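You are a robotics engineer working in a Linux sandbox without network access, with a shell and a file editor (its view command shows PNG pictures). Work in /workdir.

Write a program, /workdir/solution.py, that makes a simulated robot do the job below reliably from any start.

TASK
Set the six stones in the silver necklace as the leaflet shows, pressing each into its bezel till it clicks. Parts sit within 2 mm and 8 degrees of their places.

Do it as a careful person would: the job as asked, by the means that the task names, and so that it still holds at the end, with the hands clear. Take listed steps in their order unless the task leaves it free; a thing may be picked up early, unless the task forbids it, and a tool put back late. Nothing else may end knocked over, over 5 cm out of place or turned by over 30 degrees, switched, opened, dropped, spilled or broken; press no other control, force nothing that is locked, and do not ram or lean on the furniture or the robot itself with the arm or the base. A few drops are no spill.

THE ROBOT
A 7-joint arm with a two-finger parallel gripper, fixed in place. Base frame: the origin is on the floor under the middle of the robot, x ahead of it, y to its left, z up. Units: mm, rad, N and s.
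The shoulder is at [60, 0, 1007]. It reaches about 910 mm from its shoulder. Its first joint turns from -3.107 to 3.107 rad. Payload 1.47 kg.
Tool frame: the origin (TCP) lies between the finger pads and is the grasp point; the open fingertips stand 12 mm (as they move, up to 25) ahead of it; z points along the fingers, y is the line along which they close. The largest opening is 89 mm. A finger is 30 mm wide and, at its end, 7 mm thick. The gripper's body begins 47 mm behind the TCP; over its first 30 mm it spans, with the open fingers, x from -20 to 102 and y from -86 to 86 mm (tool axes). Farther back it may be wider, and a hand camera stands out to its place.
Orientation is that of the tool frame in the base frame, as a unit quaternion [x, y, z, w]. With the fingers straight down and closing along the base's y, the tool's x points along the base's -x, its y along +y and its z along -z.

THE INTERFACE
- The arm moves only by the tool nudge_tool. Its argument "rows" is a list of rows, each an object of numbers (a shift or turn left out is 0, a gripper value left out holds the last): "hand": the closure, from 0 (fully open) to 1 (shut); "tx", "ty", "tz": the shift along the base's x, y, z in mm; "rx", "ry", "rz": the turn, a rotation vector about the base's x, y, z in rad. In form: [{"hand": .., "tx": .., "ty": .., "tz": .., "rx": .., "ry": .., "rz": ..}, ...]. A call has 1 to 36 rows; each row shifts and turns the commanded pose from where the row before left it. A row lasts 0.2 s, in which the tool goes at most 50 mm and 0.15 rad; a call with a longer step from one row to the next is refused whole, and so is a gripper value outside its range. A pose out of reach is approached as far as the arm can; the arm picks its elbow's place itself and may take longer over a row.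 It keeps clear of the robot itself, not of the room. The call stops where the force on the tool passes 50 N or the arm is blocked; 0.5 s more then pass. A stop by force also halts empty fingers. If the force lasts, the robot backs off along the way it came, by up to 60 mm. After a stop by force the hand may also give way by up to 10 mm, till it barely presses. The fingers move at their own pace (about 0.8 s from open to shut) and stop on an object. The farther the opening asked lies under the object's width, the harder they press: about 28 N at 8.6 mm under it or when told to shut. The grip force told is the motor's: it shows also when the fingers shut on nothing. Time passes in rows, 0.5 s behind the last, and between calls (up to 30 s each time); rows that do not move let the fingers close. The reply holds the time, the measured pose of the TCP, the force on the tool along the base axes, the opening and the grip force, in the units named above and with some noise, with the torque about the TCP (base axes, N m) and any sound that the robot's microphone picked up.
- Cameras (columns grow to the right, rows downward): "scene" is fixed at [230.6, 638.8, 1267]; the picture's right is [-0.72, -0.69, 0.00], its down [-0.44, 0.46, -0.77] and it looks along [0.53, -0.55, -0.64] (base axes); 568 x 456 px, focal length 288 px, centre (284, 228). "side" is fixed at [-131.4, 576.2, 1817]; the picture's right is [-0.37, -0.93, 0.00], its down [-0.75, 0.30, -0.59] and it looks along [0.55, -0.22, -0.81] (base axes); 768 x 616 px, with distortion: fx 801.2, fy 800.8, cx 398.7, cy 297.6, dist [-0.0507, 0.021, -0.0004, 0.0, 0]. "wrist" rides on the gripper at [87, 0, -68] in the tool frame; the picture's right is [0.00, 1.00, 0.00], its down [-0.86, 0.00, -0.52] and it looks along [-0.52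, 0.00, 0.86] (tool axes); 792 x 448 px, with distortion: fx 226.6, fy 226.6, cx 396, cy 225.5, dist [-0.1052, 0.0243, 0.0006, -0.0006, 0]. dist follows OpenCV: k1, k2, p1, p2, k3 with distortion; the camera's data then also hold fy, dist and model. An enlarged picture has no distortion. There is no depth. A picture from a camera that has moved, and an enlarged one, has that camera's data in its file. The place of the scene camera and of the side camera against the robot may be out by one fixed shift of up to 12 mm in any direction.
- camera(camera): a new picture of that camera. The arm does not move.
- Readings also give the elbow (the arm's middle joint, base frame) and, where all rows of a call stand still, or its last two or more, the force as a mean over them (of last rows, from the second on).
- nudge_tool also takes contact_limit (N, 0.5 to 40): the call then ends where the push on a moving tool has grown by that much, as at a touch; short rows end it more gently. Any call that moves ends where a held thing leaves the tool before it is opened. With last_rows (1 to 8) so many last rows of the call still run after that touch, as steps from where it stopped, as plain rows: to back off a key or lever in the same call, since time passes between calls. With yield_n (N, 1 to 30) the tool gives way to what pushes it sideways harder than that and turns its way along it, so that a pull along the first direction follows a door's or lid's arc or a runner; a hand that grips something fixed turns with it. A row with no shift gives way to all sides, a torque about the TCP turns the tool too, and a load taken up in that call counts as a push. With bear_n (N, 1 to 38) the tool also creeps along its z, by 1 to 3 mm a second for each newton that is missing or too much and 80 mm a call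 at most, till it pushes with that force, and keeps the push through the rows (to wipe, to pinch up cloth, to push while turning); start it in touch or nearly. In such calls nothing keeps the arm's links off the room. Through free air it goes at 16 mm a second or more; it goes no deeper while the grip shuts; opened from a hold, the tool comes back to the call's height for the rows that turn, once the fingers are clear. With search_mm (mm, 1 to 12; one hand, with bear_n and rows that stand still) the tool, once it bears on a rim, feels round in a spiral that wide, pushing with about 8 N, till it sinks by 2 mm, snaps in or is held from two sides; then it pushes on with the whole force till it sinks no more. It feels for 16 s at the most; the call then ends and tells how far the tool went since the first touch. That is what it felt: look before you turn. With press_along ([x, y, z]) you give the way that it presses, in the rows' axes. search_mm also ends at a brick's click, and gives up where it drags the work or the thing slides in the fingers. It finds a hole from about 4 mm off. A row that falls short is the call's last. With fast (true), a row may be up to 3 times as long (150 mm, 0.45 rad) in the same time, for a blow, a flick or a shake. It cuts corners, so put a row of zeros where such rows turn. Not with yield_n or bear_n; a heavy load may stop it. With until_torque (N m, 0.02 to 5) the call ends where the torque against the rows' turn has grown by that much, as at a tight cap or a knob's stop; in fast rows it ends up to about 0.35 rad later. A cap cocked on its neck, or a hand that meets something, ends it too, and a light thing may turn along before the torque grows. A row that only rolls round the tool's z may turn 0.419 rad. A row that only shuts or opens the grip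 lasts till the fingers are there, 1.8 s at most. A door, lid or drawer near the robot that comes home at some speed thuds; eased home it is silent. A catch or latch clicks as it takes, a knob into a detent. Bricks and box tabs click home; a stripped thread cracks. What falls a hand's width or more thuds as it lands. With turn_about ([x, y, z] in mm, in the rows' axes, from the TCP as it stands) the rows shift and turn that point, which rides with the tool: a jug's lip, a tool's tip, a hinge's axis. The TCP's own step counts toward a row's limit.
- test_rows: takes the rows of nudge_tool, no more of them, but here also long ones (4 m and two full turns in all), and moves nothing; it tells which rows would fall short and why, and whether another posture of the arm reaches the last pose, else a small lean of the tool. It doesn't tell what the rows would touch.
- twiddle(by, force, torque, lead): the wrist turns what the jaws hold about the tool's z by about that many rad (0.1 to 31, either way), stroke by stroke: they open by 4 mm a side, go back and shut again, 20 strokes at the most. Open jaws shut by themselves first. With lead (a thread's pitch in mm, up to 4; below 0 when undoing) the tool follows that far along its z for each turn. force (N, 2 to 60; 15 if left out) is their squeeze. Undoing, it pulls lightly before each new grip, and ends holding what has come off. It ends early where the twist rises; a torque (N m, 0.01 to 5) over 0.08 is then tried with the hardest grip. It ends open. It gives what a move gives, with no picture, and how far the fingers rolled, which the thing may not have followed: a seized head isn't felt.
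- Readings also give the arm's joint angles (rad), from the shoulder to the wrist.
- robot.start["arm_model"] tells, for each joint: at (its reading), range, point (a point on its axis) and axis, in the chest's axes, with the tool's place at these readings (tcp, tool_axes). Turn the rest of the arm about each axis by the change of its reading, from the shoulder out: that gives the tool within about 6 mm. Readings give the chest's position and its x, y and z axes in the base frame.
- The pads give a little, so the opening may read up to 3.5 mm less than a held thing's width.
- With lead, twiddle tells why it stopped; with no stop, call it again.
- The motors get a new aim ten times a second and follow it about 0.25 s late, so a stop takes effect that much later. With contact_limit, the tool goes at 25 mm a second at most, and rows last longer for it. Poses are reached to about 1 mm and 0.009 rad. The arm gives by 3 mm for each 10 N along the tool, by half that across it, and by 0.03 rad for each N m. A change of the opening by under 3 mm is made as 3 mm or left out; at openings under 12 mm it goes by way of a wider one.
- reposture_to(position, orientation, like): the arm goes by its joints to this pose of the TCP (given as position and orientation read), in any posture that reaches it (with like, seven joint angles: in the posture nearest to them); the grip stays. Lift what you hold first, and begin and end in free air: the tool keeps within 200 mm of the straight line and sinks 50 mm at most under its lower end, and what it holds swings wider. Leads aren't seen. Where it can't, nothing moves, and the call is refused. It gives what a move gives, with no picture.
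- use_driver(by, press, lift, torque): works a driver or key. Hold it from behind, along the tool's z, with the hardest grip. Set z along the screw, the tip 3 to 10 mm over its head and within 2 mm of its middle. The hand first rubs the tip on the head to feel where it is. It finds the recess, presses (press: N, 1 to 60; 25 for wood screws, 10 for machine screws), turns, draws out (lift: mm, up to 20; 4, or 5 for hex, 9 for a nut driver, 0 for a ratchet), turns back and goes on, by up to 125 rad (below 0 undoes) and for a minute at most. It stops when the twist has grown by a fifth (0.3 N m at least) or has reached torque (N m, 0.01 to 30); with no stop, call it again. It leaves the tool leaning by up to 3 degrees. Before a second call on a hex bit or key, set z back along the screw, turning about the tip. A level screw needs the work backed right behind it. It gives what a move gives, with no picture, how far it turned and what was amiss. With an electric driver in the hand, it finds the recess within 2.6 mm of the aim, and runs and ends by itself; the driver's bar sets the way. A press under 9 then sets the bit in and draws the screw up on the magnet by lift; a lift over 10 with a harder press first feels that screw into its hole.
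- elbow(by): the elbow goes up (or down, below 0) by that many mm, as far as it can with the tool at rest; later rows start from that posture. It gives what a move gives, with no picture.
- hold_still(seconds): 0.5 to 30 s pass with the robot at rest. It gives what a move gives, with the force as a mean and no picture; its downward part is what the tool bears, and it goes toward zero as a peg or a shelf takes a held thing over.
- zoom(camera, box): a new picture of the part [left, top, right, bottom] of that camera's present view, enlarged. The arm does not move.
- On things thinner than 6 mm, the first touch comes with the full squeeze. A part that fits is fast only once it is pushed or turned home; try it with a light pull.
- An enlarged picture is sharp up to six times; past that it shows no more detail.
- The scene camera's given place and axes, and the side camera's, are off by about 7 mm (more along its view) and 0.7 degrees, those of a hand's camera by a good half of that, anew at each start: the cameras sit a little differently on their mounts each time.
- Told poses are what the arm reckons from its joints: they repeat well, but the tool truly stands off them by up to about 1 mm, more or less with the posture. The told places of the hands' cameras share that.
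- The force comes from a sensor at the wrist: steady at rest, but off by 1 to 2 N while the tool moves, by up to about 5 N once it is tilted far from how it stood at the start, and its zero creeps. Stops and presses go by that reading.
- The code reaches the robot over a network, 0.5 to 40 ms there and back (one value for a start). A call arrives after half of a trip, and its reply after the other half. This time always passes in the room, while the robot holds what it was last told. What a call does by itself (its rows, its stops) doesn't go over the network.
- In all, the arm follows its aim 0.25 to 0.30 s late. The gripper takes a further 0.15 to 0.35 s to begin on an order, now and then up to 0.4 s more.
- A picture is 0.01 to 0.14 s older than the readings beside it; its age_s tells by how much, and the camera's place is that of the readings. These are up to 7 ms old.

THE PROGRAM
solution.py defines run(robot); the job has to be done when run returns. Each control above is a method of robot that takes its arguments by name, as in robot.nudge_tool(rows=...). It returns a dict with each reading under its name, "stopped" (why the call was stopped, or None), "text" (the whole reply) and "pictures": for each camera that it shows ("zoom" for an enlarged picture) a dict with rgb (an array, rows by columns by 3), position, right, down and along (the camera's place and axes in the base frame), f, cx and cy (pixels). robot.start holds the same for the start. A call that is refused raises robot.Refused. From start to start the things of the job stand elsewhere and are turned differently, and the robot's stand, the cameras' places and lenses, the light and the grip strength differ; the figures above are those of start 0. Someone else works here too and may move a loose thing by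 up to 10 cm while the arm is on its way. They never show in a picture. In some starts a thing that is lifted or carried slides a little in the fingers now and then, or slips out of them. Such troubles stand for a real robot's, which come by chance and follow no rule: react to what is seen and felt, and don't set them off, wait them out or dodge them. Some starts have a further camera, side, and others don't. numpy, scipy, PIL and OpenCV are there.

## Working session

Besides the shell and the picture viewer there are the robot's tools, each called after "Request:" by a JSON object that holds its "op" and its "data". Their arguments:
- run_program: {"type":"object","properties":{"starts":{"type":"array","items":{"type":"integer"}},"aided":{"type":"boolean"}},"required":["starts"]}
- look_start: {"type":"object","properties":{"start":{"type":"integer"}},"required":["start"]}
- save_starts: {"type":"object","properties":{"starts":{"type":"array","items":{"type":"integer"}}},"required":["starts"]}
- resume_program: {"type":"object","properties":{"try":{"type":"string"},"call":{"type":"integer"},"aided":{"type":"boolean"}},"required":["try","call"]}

Start 0 reads:
time_s: 0.0
position: [460.6, 45.2, 1037.9]
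orientation: [0.0, 1.0, 0.0, 0.0]
wrist_force: [0.0, 0.0, 0.0]
torque: [0.0, 0.0, 0.0]
gripper_width: 88.8
grip_force: 0.0
joint angles: [1.562, -0.761, -1.059, 2.058, -0.646, 1.529, -2.459]
elbow: [104.0, -184.2, 1237.0]
chest position: [0.1, -0.0, 1007.0]
chest axes: [[1.0, 0.0, 0.0], [0.0, 1.0, 0.0], [0.0, 0.0, 1.0]]
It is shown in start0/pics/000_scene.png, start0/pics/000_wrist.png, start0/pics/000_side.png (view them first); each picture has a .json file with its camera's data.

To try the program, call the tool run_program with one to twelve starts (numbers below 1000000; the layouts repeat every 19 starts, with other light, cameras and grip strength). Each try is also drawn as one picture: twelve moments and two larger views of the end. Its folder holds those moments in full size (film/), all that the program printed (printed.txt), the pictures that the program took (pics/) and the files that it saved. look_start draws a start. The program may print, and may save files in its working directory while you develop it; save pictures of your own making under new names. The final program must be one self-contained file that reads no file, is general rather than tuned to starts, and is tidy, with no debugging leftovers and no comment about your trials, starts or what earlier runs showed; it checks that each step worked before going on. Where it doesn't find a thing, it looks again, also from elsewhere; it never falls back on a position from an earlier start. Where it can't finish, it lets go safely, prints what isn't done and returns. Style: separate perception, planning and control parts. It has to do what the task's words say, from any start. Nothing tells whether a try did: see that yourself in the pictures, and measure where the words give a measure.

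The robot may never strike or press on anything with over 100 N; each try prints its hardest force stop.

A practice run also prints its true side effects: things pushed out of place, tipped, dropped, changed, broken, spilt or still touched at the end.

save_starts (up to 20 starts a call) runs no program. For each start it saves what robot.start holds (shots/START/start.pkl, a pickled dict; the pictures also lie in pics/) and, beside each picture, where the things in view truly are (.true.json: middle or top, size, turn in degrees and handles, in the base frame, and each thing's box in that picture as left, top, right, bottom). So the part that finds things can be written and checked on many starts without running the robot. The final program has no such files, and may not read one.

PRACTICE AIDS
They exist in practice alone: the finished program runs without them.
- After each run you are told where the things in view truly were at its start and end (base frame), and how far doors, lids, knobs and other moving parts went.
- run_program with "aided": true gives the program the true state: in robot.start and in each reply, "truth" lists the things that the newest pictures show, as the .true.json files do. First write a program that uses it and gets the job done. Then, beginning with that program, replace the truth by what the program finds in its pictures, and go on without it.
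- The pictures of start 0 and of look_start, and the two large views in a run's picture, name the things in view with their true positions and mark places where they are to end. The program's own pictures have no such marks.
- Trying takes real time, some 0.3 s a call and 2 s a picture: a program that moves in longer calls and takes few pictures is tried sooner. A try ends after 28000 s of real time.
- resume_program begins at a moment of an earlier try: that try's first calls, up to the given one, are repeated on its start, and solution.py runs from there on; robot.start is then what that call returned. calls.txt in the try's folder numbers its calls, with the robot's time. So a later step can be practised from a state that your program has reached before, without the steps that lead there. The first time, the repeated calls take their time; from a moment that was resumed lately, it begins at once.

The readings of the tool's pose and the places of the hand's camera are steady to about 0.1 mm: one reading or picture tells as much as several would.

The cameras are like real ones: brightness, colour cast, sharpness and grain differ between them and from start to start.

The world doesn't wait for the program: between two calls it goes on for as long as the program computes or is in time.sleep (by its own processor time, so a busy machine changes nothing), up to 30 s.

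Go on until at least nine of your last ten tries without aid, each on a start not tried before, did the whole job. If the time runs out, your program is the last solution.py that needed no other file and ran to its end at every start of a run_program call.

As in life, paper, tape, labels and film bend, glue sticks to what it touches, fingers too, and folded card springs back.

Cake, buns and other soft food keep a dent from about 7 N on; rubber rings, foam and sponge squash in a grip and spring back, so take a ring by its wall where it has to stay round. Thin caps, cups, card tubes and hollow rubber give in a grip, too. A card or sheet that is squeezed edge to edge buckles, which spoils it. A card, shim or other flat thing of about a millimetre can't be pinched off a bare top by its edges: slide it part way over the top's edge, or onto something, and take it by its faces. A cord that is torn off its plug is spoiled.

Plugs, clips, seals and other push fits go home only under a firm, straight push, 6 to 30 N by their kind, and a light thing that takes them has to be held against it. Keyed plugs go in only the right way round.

```bash
cd /workdir; ls -laR . | head -50; for f in start0/pics/*.json; do echo $f; cat $f; echo; done; nproc; python3 -c "import cv2, scipy, numpy; print(cv2.__version__, scipy.__version__, numpy.__version__)"
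```

```text
.:
total 16
drwxr-xr-x  4 agent agent 4096 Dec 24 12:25 .
drwxr-xr-x 22 root  root  4096 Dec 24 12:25 ..
drwxr-xr-x  2 agent agent 4096 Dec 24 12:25 pics
drwxr-xr-x  3 agent agent 4096 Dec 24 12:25 start0

./pics:
total 8
drwxr-xr-x 2 agent agent 4096 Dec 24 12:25 .
drwxr-xr-x 4 agent agent 4096 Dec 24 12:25 ..

./start0:
total 12
drwxr-xr-x 3 agent agent 4096 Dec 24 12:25 .
drwxr-xr-x 4 agent agent 4096 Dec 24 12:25 ..
drwxr-xr-x 2 agent agent 4096 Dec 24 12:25 pics

./start0/pics:
total 1524
drwxr-xr-x 2 agent agent   4096 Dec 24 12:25 .
drwxr-xr-x 3 agent agent   4096 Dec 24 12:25 ..
-rw-r--r-- 1 agent agent    196 Jan  1  1970 000_scene.json
-rw-r--r-- 1 agent agent 377605 Jan  1  1970 000_scene.png
-rw-r--r-- 1 agent agent    272 Jan  1  1970 000_side.json
-rw-r--r-- 1 agent agent 718519 Jan  1  1970 000_side.png
-rw-r--r-- 1 agent agent    271 Jan  1  1970 000_wrist.json
-rw-r--r-- 1 agent agent 437111 Jan  1  1970 000_wrist.png
start0/pics/000_scene.json
{"position": [230.6, 638.8, 1267.0], "right": [-0.7226, -0.6912, 0.0], "down": [-0.4444, 0.4645, -0.766], "along": [0.5295, -0.5535, -0.6428], "f": 287.6, "cx": 284.0, "cy": 228.0, "age_s": 0.045}
start0/pics/000_side.json
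{"position": [-131.4, 576.2, 1817.0], "right": [-0.3668, -0.9303, 0.0], "down": [-0.7499, 0.2957, -0.5917], "along": [0.5505, -0.217, -0.8061], "f": 801.2, "cx": 398.7, "cy": 297.6, "fy": 800.8, "dist": [-0.0507, 0.021, -0.0004, 0.0, 0], "model": "radial", "age_s": 0.076}
start0/pics/000_wrist.json
{"position": [373.8, 44.9, 1105.9], "right": [-0.0008, 1.0, 0.0003], "down": [0.8555, 0.0005, 0.5179], "along": [0.5179, 0.0008, -0.8555], "f": 226.6, "cx": 396.0, "cy": 225.5, "fy": 226.6, "dist": [-0.1052, 0.0243, 0.0006, -0.0006, 0], "model": "radial", "age_s": 0.026}
2
4.12.0 1.16.1 2.3.5
```

View /workdir/start0/pics/000_scene.png

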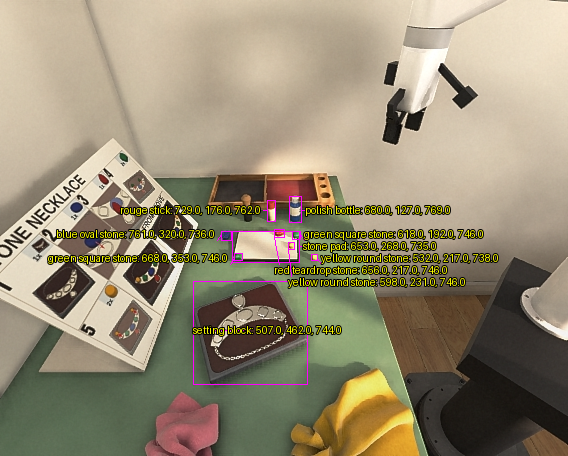

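View /workdir/start0/pics/000_wrist.png

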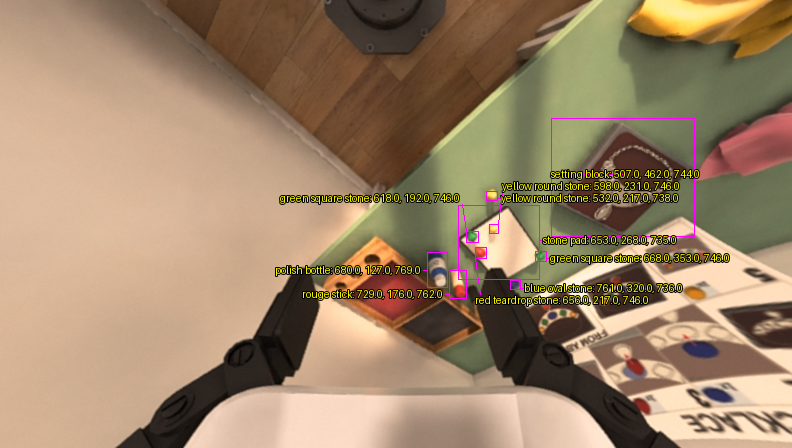

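View /workdir/start0/pics/000_side.png

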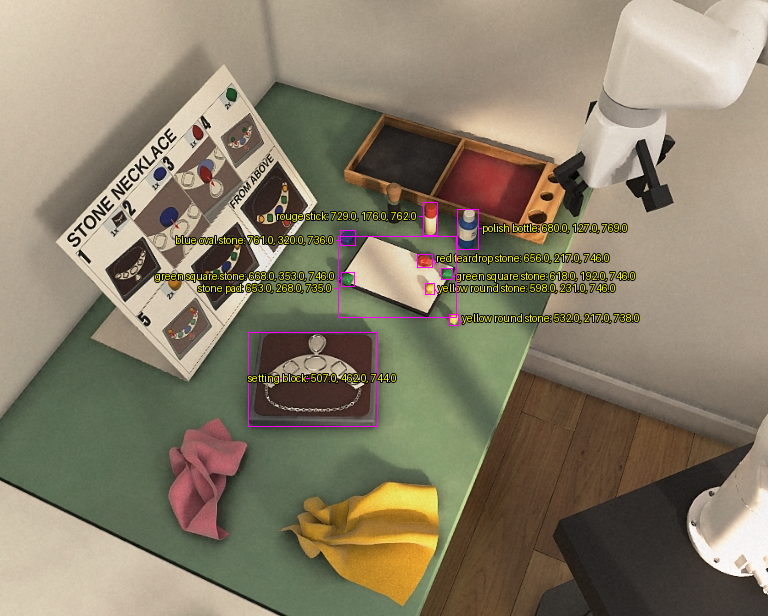

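Request:
{"op": "save_starts", "data": {"starts": [0,1,2,3,4,5,6,7,8,9,10,11,12,13,14,15,16,17,18]}}

```text
shots/0: start.pkl, pics/000_scene.true.json, pics/000_wrist.true.json, pics/000_side.true.json
shots/1: start.pkl, pics/000_scene.true.json, pics/000_wrist.true.json, pics/000_side.true.json
shots/2: start.pkl, pics/000_scene.true.json, pics/000_wrist.true.json, pics/000_side.true.json
shots/3: start.pkl, pics/000_scene.true.json, pics/000_wrist.true.json, pics/000_side.true.json
shots/4: start.pkl, pics/000_scene.true.json, pics/000_wrist.true.json, pics/000_side.true.json
shots/5: start.pkl, pics/000_scene.true.json, pics/000_wrist.true.json, pics/000_side.true.json
shots/6: start.pkl, pics/000_scene.true.json, pics/000_wrist.true.json, pics/000_side.true.json
shots/7: start.pkl, pics/000_scene.true.json, pics/000_wrist.true.json, pics/000_side.true.json
shots/8: start.pkl, pics/000_scene.true.json, pics/000_wrist.true.json, pics/000_side.true.json
shots/9: start.pkl, pics/000_scene.true.json, pics/000_wrist.true.json, pics/000_side.true.json
shots/10: start.pkl, pics/000_scene.true.json, pics/000_wrist.true.json, pics/000_side.true.json
shots/11: start.pkl, pics/000_scene.true.json, pics/000_wrist.true.json, pics/000_side.true.json
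shots/12: start.pkl, pics/000_scene.true.json, pics/000_wrist.true.json, pics/000_side.true.json
shots/13: start.pkl, pics/000_scene.true.json, pics/000_wrist.true.json, pics/000_side.true.json
shots/14: start.pkl, pics/000_scene.true.json, pics/000_wrist.true.json, pics/000_side.true.json
shots/15: start.pkl, pics/000_scene.true.json, pics/000_wrist.true.json, pics/000_side.true.json
shots/16: start.pkl, pics/000_scene.true.json, pics/000_wrist.true.json, pics/000_side.true.json
shots/17: start.pkl, pics/000_scene.true.json, pics/000_wrist.true.json, pics/000_side.true.json
shots/18: start.pkl, pics/000_scene.true.json, pics/000_wrist.true.json, pics/000_side.true.json
```

Request:
{"op": "look_start", "data": {"start": 1}}

```text
time_s: 0.0
position: [371.6, 168.7, 1082.2]
orientation: [0.0, 1.0, 0.0, 0.001]
wrist_force: [0.0, 0.0, 0.0]
torque: [0.0, 0.0, 0.0]
gripper_width: 88.9
grip_force: 0.1
joint angles: [0.995, -0.461, -0.384, 2.115, -0.169, 1.459, -2.475]
elbow: [29.0, -84.0, 1291.1]
chest position: [0.1, -0.0, 1006.9]
chest axes: [[1.0, 0.0, 0.0], [0.0, 1.0, 0.0], [0.0, 0.0, 1.0]]
pictures: runs/002_start1/pics/000_scene.png, runs/002_start1/pics/000_wrist.png, runs/002_start1/pics/000_side.png
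```

```bash
cd /workdir; ls -R shots/0 runs; cat shots/0/pics/000_side.true.json; echo; python3 -c "
import pickle
d=pickle.load(open('shots/0/start.pkl','rb'))
for k,v in d.items():
    if k=='pictures':
        for c,p in v.items(): print(c,{a:(b.shape if a=='rgb' else b) for a,b in p.items()})
    else: print(k,repr(v))
"
```

```text
runs:
002_start1

runs/002_start1:
pics

runs/002_start1/pics:
000_scene.json
000_scene.png
000_side.json
000_side.png
000_wrist.json
000_wrist.png

shots/0:
pics
start.pkl

shots/0/pics:
000_scene.json
000_scene.png
000_scene.true.json
000_side.json
000_side.png
000_side.true.json
000_wrist.json
000_wrist.png
000_wrist.true.json
{"time_s": 0.0, "things": [{"name": "setting block", "centre": [507.0, 462.0, 744.0], "size": [190.0, 160.0, 28.0], "yaw": 68.0, "tilt": 0, "foot_top_z": [730.0, 758.0], "box": [248, 332, 377, 426]}, {"name": "blue oval stone", "centre": [761.0, 320.0, 736.0], "size": [32.0, 23.0, 13.0], "yaw": 120.0, "tilt": 180, "foot_top_z": [730.0, 743.0], "box": [340, 230, 355, 245]}, {"name": "red teardrop stone", "centre": [656.0, 217.0, 746.0], "size": [20.0, 27.0, 13.0], "yaw": 137.0, "tilt": 0, "foot_top_z": [740.0, 753.0], "box": [417, 254, 432, 267]}, {"name": "green square stone", "centre": [668.0, 353.0, 746.0], "size": [22.0, 22.0, 13.0], "yaw": -93.0, "tilt": 0, "foot_top_z": [740.0, 753.0], "box": [341, 272, 354, 286]}, {"name": "yellow round stone", "centre": [532.0, 217.0, 738.0], "size": [16.0, 16.0, 13.0], "yaw": -49.0, "tilt": 90, "foot_top_z": [727.0, 749.0], "box": [449, 314, 458, 325]}, {"name": "green square stone", "centre": [618.0, 192.0, 746.0], "size": [22.0, 22.0, 13.0], "yaw": -157.0, "tilt": 0, "foot_top_z": [740.0, 753.0], "box": [441, 268, 452, 279]}, {"name": "yellow round stone", "centre": [598.0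, 231.0, 746.0], "size": [16.0, 16.0, 13.0], "yaw": 100.0, "tilt": 0, "foot_top_z": [740.0, 753.0], "box": [425, 283, 434, 294]}, {"name": "polish bottle", "centre": [680.0, 127.0, 769.0], "size": [32.0, 32.0, 78.0], "yaw": -45.0, "tilt": 0, "foot_top_z": [730.0, 808.0], "box": [457, 209, 478, 249]}, {"name": "rouge stick", "centre": [729.0, 176.0, 762.0], "size": [22.0, 22.0, 64.0], "yaw": -45.0, "tilt": 0, "foot_top_z": [730.0, 794.0], "box": [423, 202, 437, 235]}, {"name": "stone pad", "centre": [653.0, 268.0, 735.0], "size": [115.0, 170.0, 10.0], "yaw": -47.0, "tilt": 0, "foot_top_z": [730.0, 740.0], "box": [338, 236, 456, 317]}]}
stopped None
text 'time_s: 0.0\nposition: [460.6, 45.2, 1037.9]\norientation: [0.0, 1.0, 0.0, 0.0]\nwrist_force: [0.0, 0.0, 0.0]\ntorque: [0.0, 0.0, 0.0]\ngripper_width: 88.8\ngrip_force: 0.0\njoint angles: [1.562, -0.761, -1.059, 2.058, -0.646, 1.529, -2.459]\nelbow: [104.0, -184.2, 1237.0]\nchest position: [0.1, -0.0, 1007.0]\nchest axes: [[1.0, 0.0, 0.0], [0.0, 1.0, 0.0], [0.0, 0.0, 1.0]]'
time_s 0.0
position [460.6, 45.2, 1037.9]
orientation [0.0, 1.0, 0.0, 0.0]
wrist_force [0.0, 0.0, 0.0]
torque [0.0, 0.0, 0.0]
gripper_width 88.8
grip_force 0.0
joint angles [1.562, -0.761, -1.059, 2.058, -0.646, 1.529, -2.459]
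elbow [104.0, -184.2, 1237.0]
chest position [0.1, -0.0, 1007.0]
chest axes [[1.0, 0.0, 0.0], [0.0, 1.0, 0.0], [0.0, 0.0, 1.0]]
scene {'position': array([ 230.6,  638.8, 1267. ]), 'right': array([-0.7226, -0.6912,  0.    ]), 'down': array([-0.4444,  0.4645, -0.766 ]), 'along': array([ 0.5295, -0.5535, -0.6428]), 'f': 287.6, 'cx': 284.0, 'cy': 228.0, 'age_s': 0.045, 'rgb': (456, 568, 3)}
wrist {'position': array([ 373.8,   44.9, 1105.9]), 'right': array([-8.e-04,  1.e+00,  3.e-04]), 'down': array([8.555e-01, 5.000e-04, 5.179e-01]), 'along': array([ 5.179e-01,  8.000e-04, -8.555e-01]), 'f': 226.6, 'cx': 396.0, 'cy': 225.5, 'fy': 226.6, 'dist': array([-0.1052,  0.0243,  0.0006, -0.0006,  0.    ]), 'model': 'radial', 'age_s': 0.026, 'rgb': (448, 792, 3)}
side {'position': array([-131.4,  576.2, 1817. ]), 'right': array([-0.3668, -0.9303,  0.    ]), 'down': array([-0.7499,  0.2957, -0.5917]), 'along': array([ 0.5505, -0.217 , -0.8061]), 'f': 801.2, 'cx': 398.7, 'cy': 297.6, 'fy': 800.8, 'dist': array([-0.0507,  0.021 , -0.0004,  0.    ,  0.    ]), 'model': 'radial', 'age_s': 0.076, 'rgb': (616, 768, 3)}
arm_model {'at': [1.56294, -0.76096, -1.05994, 2.05792, -0.64577, 1.52908, -2.45952], 'range': [[-3.05433, 3.05433], [-2.02458, 2.05949], [-3.05433, 3.05433], [-0.05236, 3.15905], [-3.05433, 3.05433], [-1.65806, 3.10669], [-3.05433, 3.05433]], 'point': [[60.0, 0.0, 0.0], [60.0, 0.0, 0.0], [58.4, -202.1, 212.2], [104.3, -183.8, 229.9], [401.4, -2.8, 277.7], [401.4, -2.8, 277.7], [460.5, 45.1, 180.7]], 'axis': [[0.0, 0.0, 1.0], [-1.0, 0.0079, 0.0], [-0.0054, -0.6896, 0.7241], [-0.484, 0.6355, 0.6016], [0.7758, 0.6296, -0.041], [-0.6301, 0.7765, 0.0003], [0.0004, 0.0007, -1.0]], 'slides': [False, False, False, False, False, False, False], 'tcp': [460.6, 45.2, 30.9], 'tool_axes':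 [[-1.0, 0.0003, -0.0004], [0.0003, 1.0, 0.0007], [0.0004, 0.0007, -1.0]]}
```

View /workdir/runs/002_start1/pics/000_side.png

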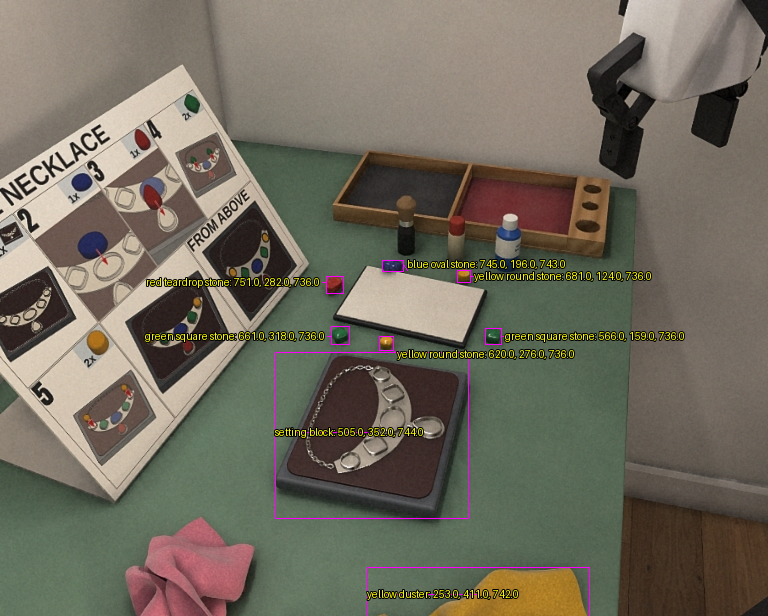

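View /workdir/runs/002_start1/pics/000_wrist.png

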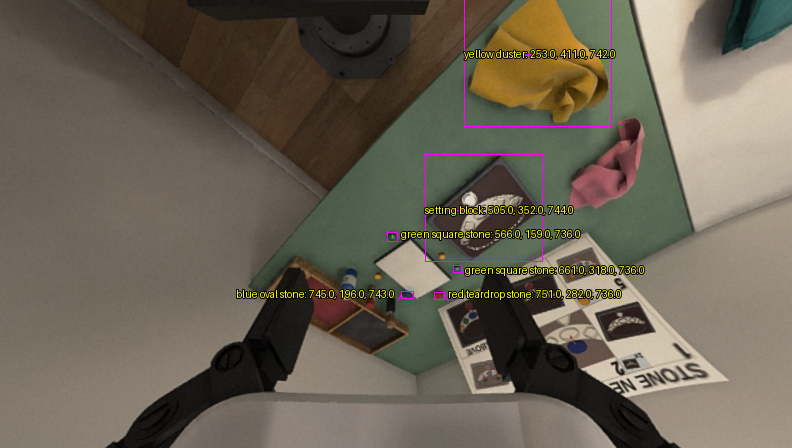

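```bash
cd /workdir; cat > tab.py <<'E'
import json,glob,pickle
for s in range(19):
    d=pickle.load(open(f'shots/{s}/start.pkl','rb'))
    print('== start',s,d['position'],d['orientation'],list(d['pictures']), 'chest',d['chest position'], d['joint angles'])
    seen={}
    for f in sorted(glob.glob(f'shots/{s}/pics/*.true.json')):
        for t in json.load(open(f))['things']:
            seen[(t['name'],tuple(t['centre']))]=t
    for k,t in sorted(seen.items()):
        print('   ',t['name'].ljust(22),t['centre'],t['size'],'yaw',t['yaw'],'tilt',t['tilt'],t['foot_top_z'],{a:b for a,b in t.items() if a not in('name','centre','size','yaw','tilt','foot_top_z','box')} or '')
E
python3 tab.py
```

```text
== start 0 [460.6, 45.2, 1037.9] [0.0, 1.0, 0.0, 0.0] ['scene', 'wrist', 'side'] chest [0.1, -0.0, 1007.0] [1.562, -0.761, -1.059, 2.058, -0.646, 1.529, -2.459]
    blue oval stone        [761.0, 320.0, 736.0] [32.0, 23.0, 13.0] yaw 120.0 tilt 180 [730.0, 743.0] 
    green square stone     [618.0, 192.0, 746.0] [22.0, 22.0, 13.0] yaw -157.0 tilt 0 [740.0, 753.0] 
    green square stone     [668.0, 353.0, 746.0] [22.0, 22.0, 13.0] yaw -93.0 tilt 0 [740.0, 753.0] 
    polish bottle          [680.0, 127.0, 769.0] [32.0, 32.0, 78.0] yaw -45.0 tilt 0 [730.0, 808.0] 
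    red teardrop stone     [656.0, 217.0, 746.0] [20.0, 27.0, 13.0] yaw 137.0 tilt 0 [740.0, 753.0] 
    rouge stick            [729.0, 176.0, 762.0] [22.0, 22.0, 64.0] yaw -45.0 tilt 0 [730.0, 794.0] 
    setting block          [507.0, 462.0, 744.0] [190.0, 160.0, 28.0] yaw 68.0 tilt 0 [730.0, 758.0] 
    stone pad              [653.0, 268.0, 735.0] [115.0, 170.0, 10.0] yaw -47.0 tilt 0 [730.0, 740.0] 
    yellow round stone     [532.0, 217.0, 738.0] [16.0, 16.0, 13.0] yaw -49.0 tilt 90 [727.0, 749.0] 
    yellow round stone     [598.0, 231.0, 746.0] [16.0, 16.0, 13.0] yaw 100.0 tilt 0 [740.0, 753.0] 
== start 1 [371.6, 168.7, 1082.2] [0.0, 1.0, 0.0, 0.001] ['scene', 'wrist', 'side'] chest [0.1, -0.0, 1006.9] [0.995, -0.461, -0.384, 2.115, -0.169, 1.459, -2.475]
    blue oval stone        [745.0, 196.0, 743.0] [32.0, 23.0, 13.0] yaw 95.0 tilt 30 [727.0, 758.0] 
    green square stone     [566.0, 159.0, 736.0] [22.0, 22.0, 13.0] yaw 1.0 tilt 0 [730.0, 743.0] 
    green square stone     [661.0, 318.0, 736.0] [22.0, 22.0, 13.0] yaw 137.0 tilt 0 [730.0, 743.0] 
    red teardrop stone     [751.0, 282.0, 736.0] [20.0, 27.0, 13.0] yaw -146.0 tilt 180 [730.0, 743.0] 
    setting block          [505.0, 352.0, 744.0] [190.0, 160.0, 28.0] yaw -44.0 tilt 0 [730.0, 758.0] Traceback (most recent call last):
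  File "/workdir/tab.py", line 10, in <module>
    print('   ',t['name'].ljust(22),t['centre'],t['size'],'yaw',t['yaw'],'tilt',t['tilt'],t['foot_top_z'],{a:b for a,b in t.items() if a not in('name','centre','size','yaw','tilt','foot_top_z','box')} or '')
                                                ~^^^^^^^^
KeyError: 'size'
```

```bash
cd /workdir; cat > tab.py <<'E'
import json,glob,pickle
for s in range(19):
    d=pickle.load(open(f'shots/{s}/start.pkl','rb'))
    print('== start',s,d['position'],d['orientation'],list(d['pictures']), 'chestz',d['chest position'][2])
    seen={}
    for f in sorted(glob.glob(f'shots/{s}/pics/*.true.json')):
        for t in json.load(open(f))['things']:
            seen[(t['name'],tuple(t.get('centre',t.get('top',[]))))]=t
    for k,t in sorted(seen.items()):
        print('   ',t['name'].ljust(20),[int(v) for v in k[1]],[int(v) for v in t.get('size',[])],'yaw',t.get('yaw'),'tilt',t.get('tilt'),{a:b for a,b in t.items() if a not in('name','centre','size','yaw','tilt','foot_top_z','box')} or '')
E
python3 tab.py
```

```text
== start 0 [460.6, 45.2, 1037.9] [0.0, 1.0, 0.0, 0.0] ['scene', 'wrist', 'side'] chestz 1007.0
    blue oval stone      [761, 320, 736] [32, 23, 13] yaw 120.0 tilt 180 
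    green square stone   [618, 192, 746] [22, 22, 13] yaw -157.0 tilt 0 
    green square stone   [668, 353, 746] [22, 22, 13] yaw -93.0 tilt 0 
    polish bottle        [680, 127, 769] [32, 32, 78] yaw -45.0 tilt 0 
    red teardrop stone   [656, 217, 746] [20, 27, 13] yaw 137.0 tilt 0 
    rouge stick          [729, 176, 762] [22, 22, 64] yaw -45.0 tilt 0 
    setting block        [507, 462, 744] [190, 160, 28] yaw 68.0 tilt 0 
    stone pad            [653, 268, 735] [115, 170, 10] yaw -47.0 tilt 0 
    yellow round stone   [532, 217, 738] [16, 16, 13] yaw -49.0 tilt 90 
    yellow round stone   [598, 231, 746] [16, 16, 13] yaw 100.0 tilt 0 
== start 1 [371.6, 168.7, 1082.2] [0.0, 1.0, 0.0, 0.001] ['scene', 'wrist', 'side'] chestz 1006.9
    blue oval stone      [745, 196, 743] [32, 23, 13] yaw 95.0 tilt 30 
    green square stone   [566, 159, 736] [22, 22, 13] yaw 1.0 tilt 0 
    green square stone   [661, 318, 736] [22, 22, 13] yaw 137.0 tilt 0 
    red teardrop stone   [751, 282, 736] [20, 27, 13] yaw -146.0 tilt 180 
    setting block        [505, 352, 744] [190, 160, 28] yaw -44.0 tilt 0 
    yellow duster        [253, 411, 742] [] yaw None tilt None {'corners': [[275.0, 287.0, 731.0], [320.0, 448.0, 737.0], [292.0, 515.0, 739.0], [136.0, 390.0, 731.0]], 'top_z': 782.0, 'own_corners': [[292.0, 515.0, 739.0], [320.0, 448.0, 737.0], [243.0, 303.0, 731.0], [136.0, 390.0, 731.0]], 'lies_open': 0.4}
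    yellow round stone   [620, 276, 736] [16, 16, 13] yaw 73.0 tilt 0 
    yellow round stone   [681, 124, 736] [16, 16, 13] yaw -39.0 tilt 180 
== start 2 [195.1, 311.7, 1049.4] [0.0, 1.0, 0.0, 0.0] ['scene', 'wrist', 'side'] chestz 1007.0
    blue oval stone      [649, 275, 741] [32, 23, 13] yaw 73.0 tilt 30 
    green square stone   [447, 296, 739] [22, 22, 13] yaw -149.0 tilt 90 
    green square stone   [524, 356, 736] [22, 22, 13] yaw -74.0 tilt 180 
    pink flannel         [305, 626, 749] [] yaw None tilt None {'corners': [[199.0, 629.0, 746.0], [324.0, 555.0, 744.0], [387.0, 608.0, 731.0], [235.0, 674.0, 738.0]], 'top_z': 799.0, 'own_corners': [[314.0, 608.0, 731.0], [391.0, 585.0, 731.0], [378.0, 632.0, 749.0], [208.0, 614.0, 731.0]], 'lies_open': 0.23}
    red teardrop stone   [567, 181, 740] [20, 27, 13] yaw 170.0 tilt 33 
    setting block        [386, 402, 744] [190, 160, 28] yaw -159.0 tilt 0 
    yellow duster        [147, 447, 742] [] yaw None tilt None {'corners': [[169.0, 323.0, 731.0], [214.0, 484.0, 737.0], [186.0, 551.0, 739.0], [30.0, 425.0, 731.0]], 'top_z': 782.0, 'own_corners': [[186.0, 551.0, 739.0], [214.0, 484.0, 737.0], [137.0, 338.0, 731.0], [30.0, 425.0, 731.0]], 'lies_open': 0.4}
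    yellow round stone   [535, 270, 746] [16, 16, 13] yaw -71.0 tilt 0 
    yellow round stone   [548, 145, 736] [16, 16, 13] yaw -52.0 tilt 0 
== start 3 [262.7, 440.3, 986.5] [0.001, 1.0, 0.0, 0.0] ['scene', 'wrist', 'side'] chestz 1007.0
    blue oval stone      [197, 626, 736] [32, 23, 13] yaw -168.0 tilt 180 
    care kit tray        [478, 489, 744] [176, 390, 28] yaw 0.0 tilt 0 
    dusting brush        [341, 560, 773] [27, 27, 86] yaw 0.0 tilt 0 
    green square stone   [257, 399, 736] [22, 22, 13] yaw -21.0 tilt 180 
    green square stone   [281, 405, 736] [22, 22, 13] yaw -41.0 tilt 180 
    polish bottle        [341, 420, 769] [32, 32, 78] yaw 0.0 tilt 0 
    red teardrop stone   [187, 487, 746] [20, 27, 13] yaw 150.0 tilt 0 
    rouge stick          [341, 490, 762] [22, 22, 64] yaw 0.0 tilt 0 
    setting block        [43, 514, 744] [190, 160, 28] yaw -82.0 tilt 0 
    stone pad            [234, 513, 735] [115, 170, 10] yaw 1.0 tilt 0 
    yellow round stone   [196, 549, 746] [16, 16, 13] yaw -63.0 tilt 0 
    yellow round stone   [271, 480, 746] [16, 16, 13] yaw 5.0 tilt 0 
== start 4 [363.8, 144.7, 1080.3] [0.0, 1.0, 0.0, 0.0] ['scene', 'wrist', 'side'] chestz 1007.0
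    blue oval stone      [601, -273, 741] [32, 23, 13] yaw -148.0 tilt 33 
    green square stone   [511, -178, 746] [22, 22, 13] yaw -136.0 tilt 0 
    green square stone   [527, -230, 746] [22, 22, 13] yaw -1.0 tilt 0 
    pink flannel         [609, 227, 749] [] yaw None tilt None {'corners': [[535.0, 304.0, 746.0], [572.0, 164.0, 744.0], [653.0, 157.0, 731.0], [593.0, 310.0, 738.0]], 'top_z': 799.0, 'own_corners': [[602.0, 208.0, 731.0], [640.0, 138.0, 731.0], [664.0, 180.0, 749.0], [531.0, 288.0, 731.0]], 'lies_open': 0.23}
    red teardrop stone   [513, -278, 740] [20, 27, 13] yaw 114.0 tilt 39 
    setting block        [479, 16, 744] [190, 160, 28] yaw -108.0 tilt 0 
    yellow duster        [370, 212, 742] [] yaw None tilt None {'corners': [[297.0, 109.0, 731.0], [443.0, 191.0, 737.0], [471.0, 258.0, 739.0], [272.0, 279.0, 731.0]], 'top_z': 782.0, 'own_corners': [[471.0, 258.0, 739.0], [443.0, 191.0, 737.0], [286.0, 143.0, 731.0], [272.0, 279.0, 731.0]], 'lies_open': 0.4}
    yellow round stone   [412, -246, 736] [16, 16, 13] yaw 171.0 tilt 0 
    yellow round stone   [435, -166, 746] [16, 16, 13] yaw 53.0 tilt 0 
== start 5 [24.6, 502.7, 1066.0] [0.0, 1.0, 0.0, 0.001] ['scene', 'wrist', 'side'] chestz 1007.1
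    blue oval stone      [236, 412, 736] [32, 23, 13] yaw -161.0 tilt 0 
    green square stone   [191, 499, 736] [22, 22, 13] yaw -1.0 tilt 0 
    green square stone   [226, 563, 746] [22, 22, 13] yaw -92.0 tilt 0 
    necklace leaflet     [117, 796, 863] [420, 193, 265] yaw -4.0 tilt 0 
    pink flannel         [-177, 609, 749] [] yaw None tilt None {'corners': [[-254.0, 536.0, 746.0], [-113.0, 572.0, 744.0], [-107.0, 653.0, 731.0], [-260.0, 593.0, 738.0]], 'top_z': 799.0, 'own_corners': [[-158.0, 602.0, 731.0], [-87.0, 640.0, 731.0], [-130.0, 664.0, 749.0], [-237.0, 532.0, 731.0]], 'lies_open': 0.23}
    red teardrop stone   [257, 476, 746] [20, 27, 13] yaw 81.0 tilt 0 
    setting block        [58, 549, 744] [190, 160, 28] yaw -75.0 tilt 0 
    stone pad            [274, 520, 735] [115, 170, 10] yaw -5.0 tilt 0 
    yellow duster        [-162, 370, 742] [] yaw None tilt None {'corners': [[-59.0, 297.0, 731.0], [-141.0, 443.0, 737.0], [-208.0, 471.0, 739.0], [-229.0, 272.0, 731.0]], 'top_z': 782.0, 'own_corners': [[-208.0, 471.0, 739.0], [-141.0, 443.0, 737.0], [-93.0, 286.0, 731.0], [-229.0, 272.0, 731.0]], 'lies_open': 0.4}
    yellow round stone   [301, 396, 738] [16, 16, 13] yaw 175.0 tilt 90 
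    yellow round stone   [373, 483, 736] [16, 16, 13] yaw 55.0 tilt 0 
== start 6 [412.9, -209.0, 1056.5] [0.0, 1.0, 0.0, 0.0] ['scene', 'wrist', 'side'] chestz 1006.9
    blue oval stone      [603, -235, 736] [32, 23, 13] yaw 175.0 tilt 0 
    care kit tray        [489, -428, 744] [176, 390, 28] yaw -90.0 tilt 0 
    dusting brush        [560, -291, 773] [27, 27, 86] yaw -90.0 tilt 0 
    green square stone   [435, -270, 739] [22, 22, 13] yaw 165.0 tilt 90 
    green square stone   [596, -172, 736] [22, 22, 13] yaw 52.0 tilt 180 
    polish bottle        [420, -291, 769] [32, 32, 78] yaw -90.0 tilt 0 
    red teardrop stone   [608, -120, 736] [20, 27, 13] yaw 12.0 tilt 0 
    rouge stick          [490, -291, 762] [22, 22, 64] yaw -90.0 tilt 0 
    setting block        [554, 47, 744] [190, 160, 28] yaw 25.0 tilt 0 
    stone pad            [482, -171, 735] [115, 170, 10] yaw -89.0 tilt 0 
    yellow round stone   [473, -98, 736] [16, 16, 13] yaw -153.0 tilt 0 
    yellow round stone   [475, -174, 746] [16, 16, 13] yaw -24.0 tilt 0 
== start 7 [442.7, -11.8, 1048.4] [-0.002, 1.0, 0.0, 0.0] ['scene', 'wrist', 'side'] chestz 1007.0
    blue oval stone      [505, -75, 746] [32, 23, 13] yaw 3.0 tilt 0 
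    dusting brush        [560, -241, 773] [27, 27, 86] yaw -90.0 tilt 0 
    green square stone   [499, -206, 736] [22, 22, 13] yaw -61.0 tilt 180 
    green square stone   [575, -138, 746] [22, 22, 13] yaw -136.0 tilt 0 
    necklace leaflet     [792, 52, 863] [420, 193, 265] yaw -86.0 tilt 0 
    polish bottle        [420, -241, 769] [32, 32, 78] yaw -90.0 tilt 0 
    red teardrop stone   [437, -54, 741] [20, 27, 13] yaw -122.0 tilt 29 
    rouge stick          [490, -241, 762] [22, 22, 64] yaw -90.0 tilt 0 
    setting block        [489, 105, 744] [190, 160, 28] yaw -100.0 tilt 0 
    stone pad            [503, -125, 735] [115, 170, 10] yaw -94.0 tilt 0 
    yellow round stone   [447, -212, 738] [16, 16, 13] yaw 111.0 tilt 122 
    yellow round stone   [595, -181, 736] [16, 16, 13] yaw 26.0 tilt 0 
== start 8 [388.9, -251.2, 1067.2] [-0.001, 1.0, 0.0, 0.0] ['scene', 'wrist', 'side'] chestz 1007.1
    blue oval stone      [547, -358, 742] [32, 23, 13] yaw 119.0 tilt 31 
    dusting brush        [510, -441, 773] [27, 27, 86] yaw -90.0 tilt 0 
    green square stone   [395, -404, 736] [22, 22, 13] yaw 62.0 tilt 180 
    green square stone   [433, -384, 740] [22, 22, 13] yaw 45.0 tilt 46 
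    polish bottle        [370, -441, 769] [32, 32, 78] yaw -90.0 tilt 0 
    red teardrop stone   [418, -301, 746] [20, 27, 13] yaw 165.0 tilt 0 
    rouge stick          [440, -441, 762] [22, 22, 64] yaw -90.0 tilt 0 
    setting block        [388, -108, 744] [190, 160, 28] yaw -78.0 tilt 0 
    stone pad            [453, -317, 735] [115, 170, 10] yaw -86.0 tilt 0 
    yellow round stone   [456, -345, 746] [16, 16, 13] yaw -86.0 tilt 0 
    yellow round stone   [496, -360, 746] [16, 16, 13] yaw 7.0 tilt 0 
== start 9 [407.1, 189.3, 1067.3] [0.0, 1.0, 0.0, 0.001] ['scene', 'wrist', 'side'] chestz 1006.9
    blue oval stone      [555, 293, 736] [32, 23, 13] yaw 37.0 tilt 0 
    care kit tray        [684, 149, 744] [176, 390, 28] yaw -45.0 tilt 0 
    dusting brush        [637, 296, 773] [27, 27, 86] yaw -45.0 tilt 0 
    green square stone   [487, 241, 736] [22, 22, 13] yaw -43.0 tilt 0 
    green square stone   [514, 362, 746] [22, 22, 13] yaw -96.0 tilt 0 
    polish bottle        [538, 197, 769] [32, 32, 78] yaw -45.0 tilt 0 
    red teardrop stone   [465, 332, 746] [20, 27, 13] yaw -127.0 tilt 0 
    rouge stick          [588, 247, 762] [22, 22, 64] yaw -45.0 tilt 0 
    setting block        [373, 513, 744] [190, 160, 28] yaw -43.0 tilt 0 
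    stone pad            [494, 368, 735] [115, 170, 10] yaw -40.0 tilt 0 
    yellow round stone   [445, 381, 746] [16, 16, 13] yaw 149.0 tilt 0 
    yellow round stone   [576, 427, 738] [16, 16, 13] yaw 149.0 tilt 90 
== start 10 [445.1, 175.4, 1056.9] [0.0, 1.0, 0.001, -0.001] ['scene', 'wrist', 'side'] chestz 1007.1
    blue oval stone      [634, 222, 746] [32, 23, 13] yaw 6.0 tilt 0 
    dusting brush        [743, 190, 773] [27, 27, 86] yaw -45.0 tilt 0 
    green square stone   [540, 189, 746] [22, 22, 13] yaw -42.0 tilt 0 
    green square stone   [599, 105, 736] [22, 22, 13] yaw 132.0 tilt 180 
    polish bottle        [644, 91, 769] [32, 32, 78] yaw -45.0 tilt 0 
    red teardrop stone   [526, 253, 736] [20, 27, 13] yaw -43.0 tilt 0 
    rouge stick          [694, 141, 762] [22, 22, 64] yaw -45.0 tilt 0 
    setting block        [442, 422, 744] [190, 160, 28] yaw -138.0 tilt 0 
    stone pad            [610, 231, 735] [115, 170, 10] yaw -39.0 tilt 0 
    yellow round stone   [622, 176, 746] [16, 16, 13] yaw 23.0 tilt 0 
    yellow round stone   [661, 340, 738] [16, 16, 13] yaw 31.0 tilt 122 
== start 11 [404.9, 224.3, 1074.7] [0.0, 1.0, 0.0, 0.0] ['scene', 'wrist', 'side'] chestz 1007.0
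    blue oval stone      [569, -159, 746] [32, 23, 13] yaw 106.0 tilt 0 
    green square stone   [471, -179, 740] [22, 22, 13] yaw 119.0 tilt 34 
    green square stone   [476, -122, 746] [22, 22, 13] yaw -157.0 tilt 0 
    pink flannel         [608, 327, 749] [] yaw None tilt None {'corners': [[535.0, 404.0, 746.0], [572.0, 264.0, 744.0], [653.0, 257.0, 731.0], [593.0, 410.0, 738.0]], 'top_z': 799.0, 'own_corners': [[602.0, 308.0, 731.0], [640.0, 238.0, 731.0], [664.0, 280.0, 749.0], [531.0, 388.0, 731.0]], 'lies_open': 0.23}
    red teardrop stone   [420, -98, 742] [20, 27, 13] yaw -103.0 tilt 32 
    setting block        [492, 87, 744] [190, 160, 28] yaw 33.0 tilt 0 
    yellow duster        [370, 312, 742] [] yaw None tilt None {'corners': [[297.0, 209.0, 731.0], [443.0, 291.0, 737.0], [471.0, 358.0, 739.0], [272.0, 379.0, 731.0]], 'top_z': 782.0, 'own_corners': [[471.0, 358.0, 739.0], [443.0, 291.0, 737.0], [286.0, 243.0, 731.0], [272.0, 379.0, 731.0]], 'lies_open': 0.4}
    yellow round stone   [421, -185, 736] [16, 16, 13] yaw 1.0 tilt 0 
    yellow round stone   [513, -201, 738] [16, 16, 13] yaw 176.0 tilt 90 
== start 12 [307.9, 413.6, 1064.3] [0.0, 1.0, 0.0, 0.0] ['scene', 'wrist', 'side'] chestz 1007.0
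    blue oval stone      [574, 280, 742] [32, 23, 13] yaw -124.0 tilt 42 
    green square stone   [441, 293, 746] [22, 22, 13] yaw -17.0 tilt 0 
    green square stone   [551, 414, 736] [22, 22, 13] yaw 6.0 tilt 180 
    necklace leaflet     [651, 574, 863] [420, 193, 265] yaw -43.0 tilt 0 
    pink flannel         [270, 662, 749] [] yaw None tilt None {'corners': [[164.0, 664.0, 746.0], [289.0, 591.0, 744.0], [351.0, 644.0, 731.0], [200.0, 709.0, 738.0]], 'top_z': 799.0, 'own_corners': [[279.0, 644.0, 731.0], [355.0, 620.0, 731.0], [342.0, 668.0, 749.0], [173.0, 650.0, 731.0]], 'lies_open': 0.23}
    red teardrop stone   [444, 351, 736] [20, 27, 13] yaw 148.0 tilt 180 
    setting block        [359, 457, 744] [190, 160, 28] yaw -63.0 tilt 0 
    stone pad            [508, 299, 735] [115, 170, 10] yaw -42.0 tilt 0 
    yellow duster        [111, 482, 742] [] yaw None tilt None {'corners': [[133.0, 358.0, 731.0], [179.0, 519.0, 737.0], [151.0, 586.0, 739.0], [-5.0, 461.0, 731.0]], 'top_z': 782.0, 'own_corners': [[151.0, 586.0, 739.0], [179.0, 519.0, 737.0], [101.0, 374.0, 731.0], [-5.0, 461.0, 731.0]], 'lies_open': 0.4}
    yellow round stone   [409, 246, 736] [16, 16, 13] yaw -2.0 tilt 0 
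    yellow round stone   [501, 338, 746] [16, 16, 13] yaw -99.0 tilt 0 
== start 13 [435.6, -13.5, 1016.1] [-0.001, 1.0, -0.001, 0.001] ['scene', 'wrist', 'side'] chestz 1007.1
    blue oval stone      [666, 220, 746] [32, 23, 13] yaw 52.0 tilt 0 
    green square stone   [653, 109, 736] [22, 22, 13] yaw -148.0 tilt 0 
    green square stone   [707, 315, 736] [22, 22, 13] yaw -42.0 tilt 180 
    polish bottle        [680, 56, 769] [32, 32, 78] yaw -45.0 tilt 0 
    red teardrop stone   [540, 182, 736] [20, 27, 13] yaw 43.0 tilt 0 
    rouge stick          [729, 105, 762] [22, 22, 64] yaw -45.0 tilt 0 
    setting block        [537, 403, 744] [190, 160, 28] yaw -75.0 tilt 0 
    stone pad            [651, 212, 735] [115, 170, 10] yaw -44.0 tilt 0 
    yellow round stone   [593, 212, 746] [16, 16, 13] yaw 118.0 tilt 0 
    yellow round stone   [622, 257, 746] [16, 16, 13] yaw -51.0 tilt 0 
== start 14 [310.7, 360.8, 984.7] [0.0, 1.0, 0.0, 0.0] ['scene', 'wrist', 'side'] chestz 1007.0
    blue oval stone      [678, 315, 742] [32, 23, 13] yaw 170.0 tilt 27 
    green square stone   [566, 243, 746] [22, 22, 13] yaw -39.0 tilt 0 
    green square stone   [656, 254, 736] [22, 22, 13] yaw 172.0 tilt 0 
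    pink flannel         [376, 697, 749] [] yaw None tilt None {'corners': [[270.0, 699.0, 746.0], [395.0, 626.0, 744.0], [457.0, 679.0, 731.0], [306.0, 744.0, 738.0]], 'top_z': 799.0, 'own_corners': [[385.0, 679.0, 731.0], [461.0, 656.0, 731.0], [449.0, 703.0, 749.0], [279.0, 685.0, 731.0]], 'lies_open': 0.23}
    polish bottle        [644, 162, 769] [32, 32, 78] yaw -45.0 tilt 0 
    red teardrop stone   [589, 383, 746] [20, 27, 13] yaw 126.0 tilt 0 
    setting block        [438, 464, 744] [190, 160, 28] yaw -16.0 tilt 0 
    stone pad            [601, 313, 735] [115, 170, 10] yaw -33.0 tilt 0 
    yellow duster        [218, 517, 742] [] yaw None tilt None {'corners': [[239.0, 393.0, 731.0], [285.0, 554.0, 737.0], [257.0, 621.0, 739.0], [101.0, 496.0, 731.0]], 'top_z': 782.0, 'own_corners': [[257.0, 621.0, 739.0], [285.0, 554.0, 737.0], [208.0, 409.0, 731.0], [101.0, 496.0, 731.0]], 'lies_open': 0.4}
    yellow round stone   [497, 295, 736] [16, 16, 13] yaw 77.0 tilt 0 
    yellow round stone   [591, 190, 738] [16, 16, 13] yaw -134.0 tilt 90 
== start 15 [178.8, 322.0, 1020.9] [0.0, 1.0, 0.001, 0.001] ['scene', 'wrist', 'side'] chestz 1007.1
    blue oval stone      [535, 286, 746] [32, 23, 13] yaw -53.0 tilt 0 
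    green square stone   [446, 325, 746] [22, 22, 13] yaw 5.0 tilt 0 
    green square stone   [478, 230, 746] [22, 22, 13] yaw -48.0 tilt 0 
    polish bottle        [503, 162, 769] [32, 32, 78] yaw -45.0 tilt 0 
    red teardrop stone   [455, 198, 746] [20, 27, 13] yaw -148.0 tilt 0 
    setting block        [357, 487, 744] [190, 160, 28] yaw 152.0 tilt 0 
    stone pad            [474, 283, 735] [115, 170, 10] yaw -41.0 tilt 0 
    yellow duster        [76, 517, 742] [] yaw None tilt None {'corners': [[98.0, 393.0, 731.0], [143.0, 554.0, 737.0], [115.0, 621.0, 739.0], [-40.0, 496.0, 731.0]], 'top_z': 782.0, 'own_corners': [[115.0, 621.0, 739.0], [143.0, 554.0, 737.0], [66.0, 409.0, 731.0], [-40.0, 496.0, 731.0]], 'lies_open': 0.4}
    yellow round stone   [426, 395, 736] [16, 16, 13] yaw 172.0 tilt 0 
    yellow round stone   [463, 281, 746] [16, 16, 13] yaw -170.0 tilt 0 
== start 16 [452.4, 216.8, 1022.7] [-0.002, 1.0, -0.001, 0.0] ['scene', 'wrist', 'side'] chestz 1006.9
    blue oval stone      [563, -205, 741] [32, 23, 13] yaw 11.0 tilt 32 
    folded teal t-shirt  [469, 448, 760] [163, 178, 20] yaw -89.0 tilt 0 
    folded teal t-shirt  [472, 452, 740] [163, 178, 20] yaw -91.0 tilt 0 
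    green square stone   [535, -249, 746] [22, 22, 13] yaw -169.0 tilt 0 
    green square stone   [577, -332, 742] [22, 22, 13] yaw -1.0 tilt 40 
    pink flannel         [609, 177, 749] [] yaw None tilt None {'corners': [[535.0, 254.0, 746.0], [572.0, 114.0, 744.0], [653.0, 107.0, 731.0], [593.0, 260.0, 738.0]], 'top_z': 799.0, 'own_corners': [[602.0, 158.0, 731.0], [640.0, 88.0, 731.0], [664.0, 130.0, 749.0], [532.0, 238.0, 731.0]], 'lies_open': 0.23}
    red teardrop stone   [548, -295, 746] [20, 27, 13] yaw -110.0 tilt 0 
    setting block        [466, -54, 744] [190, 160, 28] yaw -94.0 tilt 0 
    yellow duster        [370, 162, 742] [] yaw None tilt None {'corners': [[297.0, 59.0, 731.0], [443.0, 141.0, 737.0], [471.0, 208.0, 739.0], [272.0, 229.0, 731.0]], 'top_z': 782.0, 'own_corners': [[471.0, 208.0, 739.0], [443.0, 141.0, 737.0], [286.0, 93.0, 731.0], [272.0, 229.0, 731.0]], 'lies_open': 0.4}
    yellow round stone   [424, -176, 736] [16, 16, 13] yaw -143.0 tilt 0 
    yellow round stone   [604, -192, 736] [16, 16, 13] yaw 87.0 tilt 0 
== start 17 [208.8, 339.5, 1010.9] [0.0, 1.0, 0.0, 0.001] ['scene', 'wrist', 'side'] chestz 1006.9
    blue oval stone      [578, 179, 742] [32, 23, 13] yaw -56.0 tilt 26 
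    green square stone   [520, 256, 746] [22, 22, 13] yaw -73.0 tilt 0 
    green square stone   [562, 303, 746] [22, 22, 13] yaw -76.0 tilt 0 
    pink flannel         [305, 626, 749] [] yaw None tilt None {'corners': [[199.0, 629.0, 746.0], [324.0, 555.0, 744.0], [387.0, 608.0, 731.0], [235.0, 674.0, 738.0]], 'top_z': 799.0, 'own_corners': [[314.0, 608.0, 731.0], [391.0, 585.0, 731.0], [378.0, 632.0, 749.0], [208.0, 614.0, 731.0]], 'lies_open': 0.23}
    red teardrop stone   [455, 242, 742] [20, 27, 13] yaw -124.0 tilt 28 
    setting block        [357, 376, 744] [190, 160, 28] yaw -27.0 tilt 0 
    stone pad            [543, 232, 735] [115, 170, 10] yaw -50.0 tilt 0 
    yellow duster        [147, 447, 742] [] yaw None tilt None {'corners': [[169.0, 323.0, 731.0], [214.0, 484.0, 737.0], [186.0, 551.0, 739.0], [30.0, 425.0, 731.0]], 'top_z': 782.0, 'own_corners': [[186.0, 551.0, 739.0], [214.0, 484.0, 737.0], [137.0, 338.0, 731.0], [30.0, 425.0, 731.0]], 'lies_open': 0.4}
    yellow round stone   [531, 159, 746] [16, 16, 13] yaw 76.0 tilt 0 
    yellow round stone   [631, 205, 737] [16, 16, 13] yaw -129.0 tilt 157 
== start 18 [196.0, 433.6, 1001.3] [0.0, 1.0, 0.0, 0.0] ['scene', 'wrist', 'side'] chestz 1006.9
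    blue oval stone      [400, 341, 746] [32, 23, 13] yaw -7.0 tilt 0 
    green square stone   [534, 294, 736] [22, 22, 13] yaw -6.0 tilt 0 
    green square stone   [568, 345, 736] [22, 22, 13] yaw 57.0 tilt 180 
    pink flannel         [270, 732, 749] [] yaw None tilt None {'corners': [[164.0, 735.0, 746.0], [289.0, 662.0, 744.0], [351.0, 714.0, 731.0], [200.0, 780.0, 738.0]], 'top_z': 799.0, 'own_corners': [[279.0, 714.0, 731.0], [355.0, 691.0, 731.0], [342.0, 738.0, 749.0], [173.0, 720.0, 731.0]], 'lies_open': 0.23}
    red teardrop stone   [482, 250, 736] [20, 27, 13] yaw 145.0 tilt 180 
    setting block        [380, 539, 744] [190, 160, 28] yaw 26.0 tilt 0 
    stone pad            [469, 362, 735] [115, 170, 10] yaw -46.0 tilt 0 
    yellow duster        [111, 553, 742] [] yaw None tilt None {'corners': [[133.0, 429.0, 731.0], [179.0, 590.0, 737.0], [151.0, 657.0, 739.0], [-5.0, 531.0, 731.0]], 'top_z': 782.0, 'own_corners': [[151.0, 657.0, 739.0], [179.0, 590.0, 737.0], [101.0, 444.0, 731.0], [-5.0, 531.0, 731.0]], 'lies_open': 0.4}
    yellow round stone   [431, 308, 746] [16, 16, 13] yaw -167.0 tilt 0 
    yellow round stone   [433, 369, 746] [16, 16, 13] yaw -132.0 tilt 0 
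```

```bash
cd /workdir; cat > solution.py <<'E'
import numpy as np, pickle
from scipy.spatial.transform import Rotation as Rot
def goto(robot, st, p, R):
    p0=np.array(st['position']); R0=Rot.from_quat(st['orientation'])
    d=np.array(p)-p0; rv=(R*R0.inv()).as_rotvec()
    n=int(max(np.ceil(np.linalg.norm(d)/40),np.ceil(np.linalg.norm(rv)/0.14),1))
    rows=[dict(tx=d[0]/n,ty=d[1]/n,tz=d[2]/n,rx=rv[0]/n,ry=rv[1]/n,rz=rv[2]/n) for _ in range(n)]
    return robot.nudge_tool(rows=rows)
def run(robot):
    st=robot.start
    print([k for k in st])
    print(st.get('truth'))
    r=robot.zoom(camera='side',box=[40,50,330,390])
    print(r['text'], {k:(v if k!='rgb' else v.shape) for k,v in r['pictures']['zoom'].items()})
    r=robot.zoom(camera='side',box=[325,215,470,335])
    R=Rot.from_euler('z',45,degrees=True)*Rot.from_quat([0,1,0,0])
    st=goto(robot,st,[507+40,462+40,900],R)
    print(st['text'],list(st['pictures']), st.get('truth'))
    r=robot.camera(camera='wrist')
    print(r['text'])
    r=robot.zoom(camera='wrist',box=[246,0,546,260])
    print(r['text'], {k:(v if k!='rgb' else v.shape) for k,v in r['pictures']['zoom'].items()})
E
```

```text
(no output)
```

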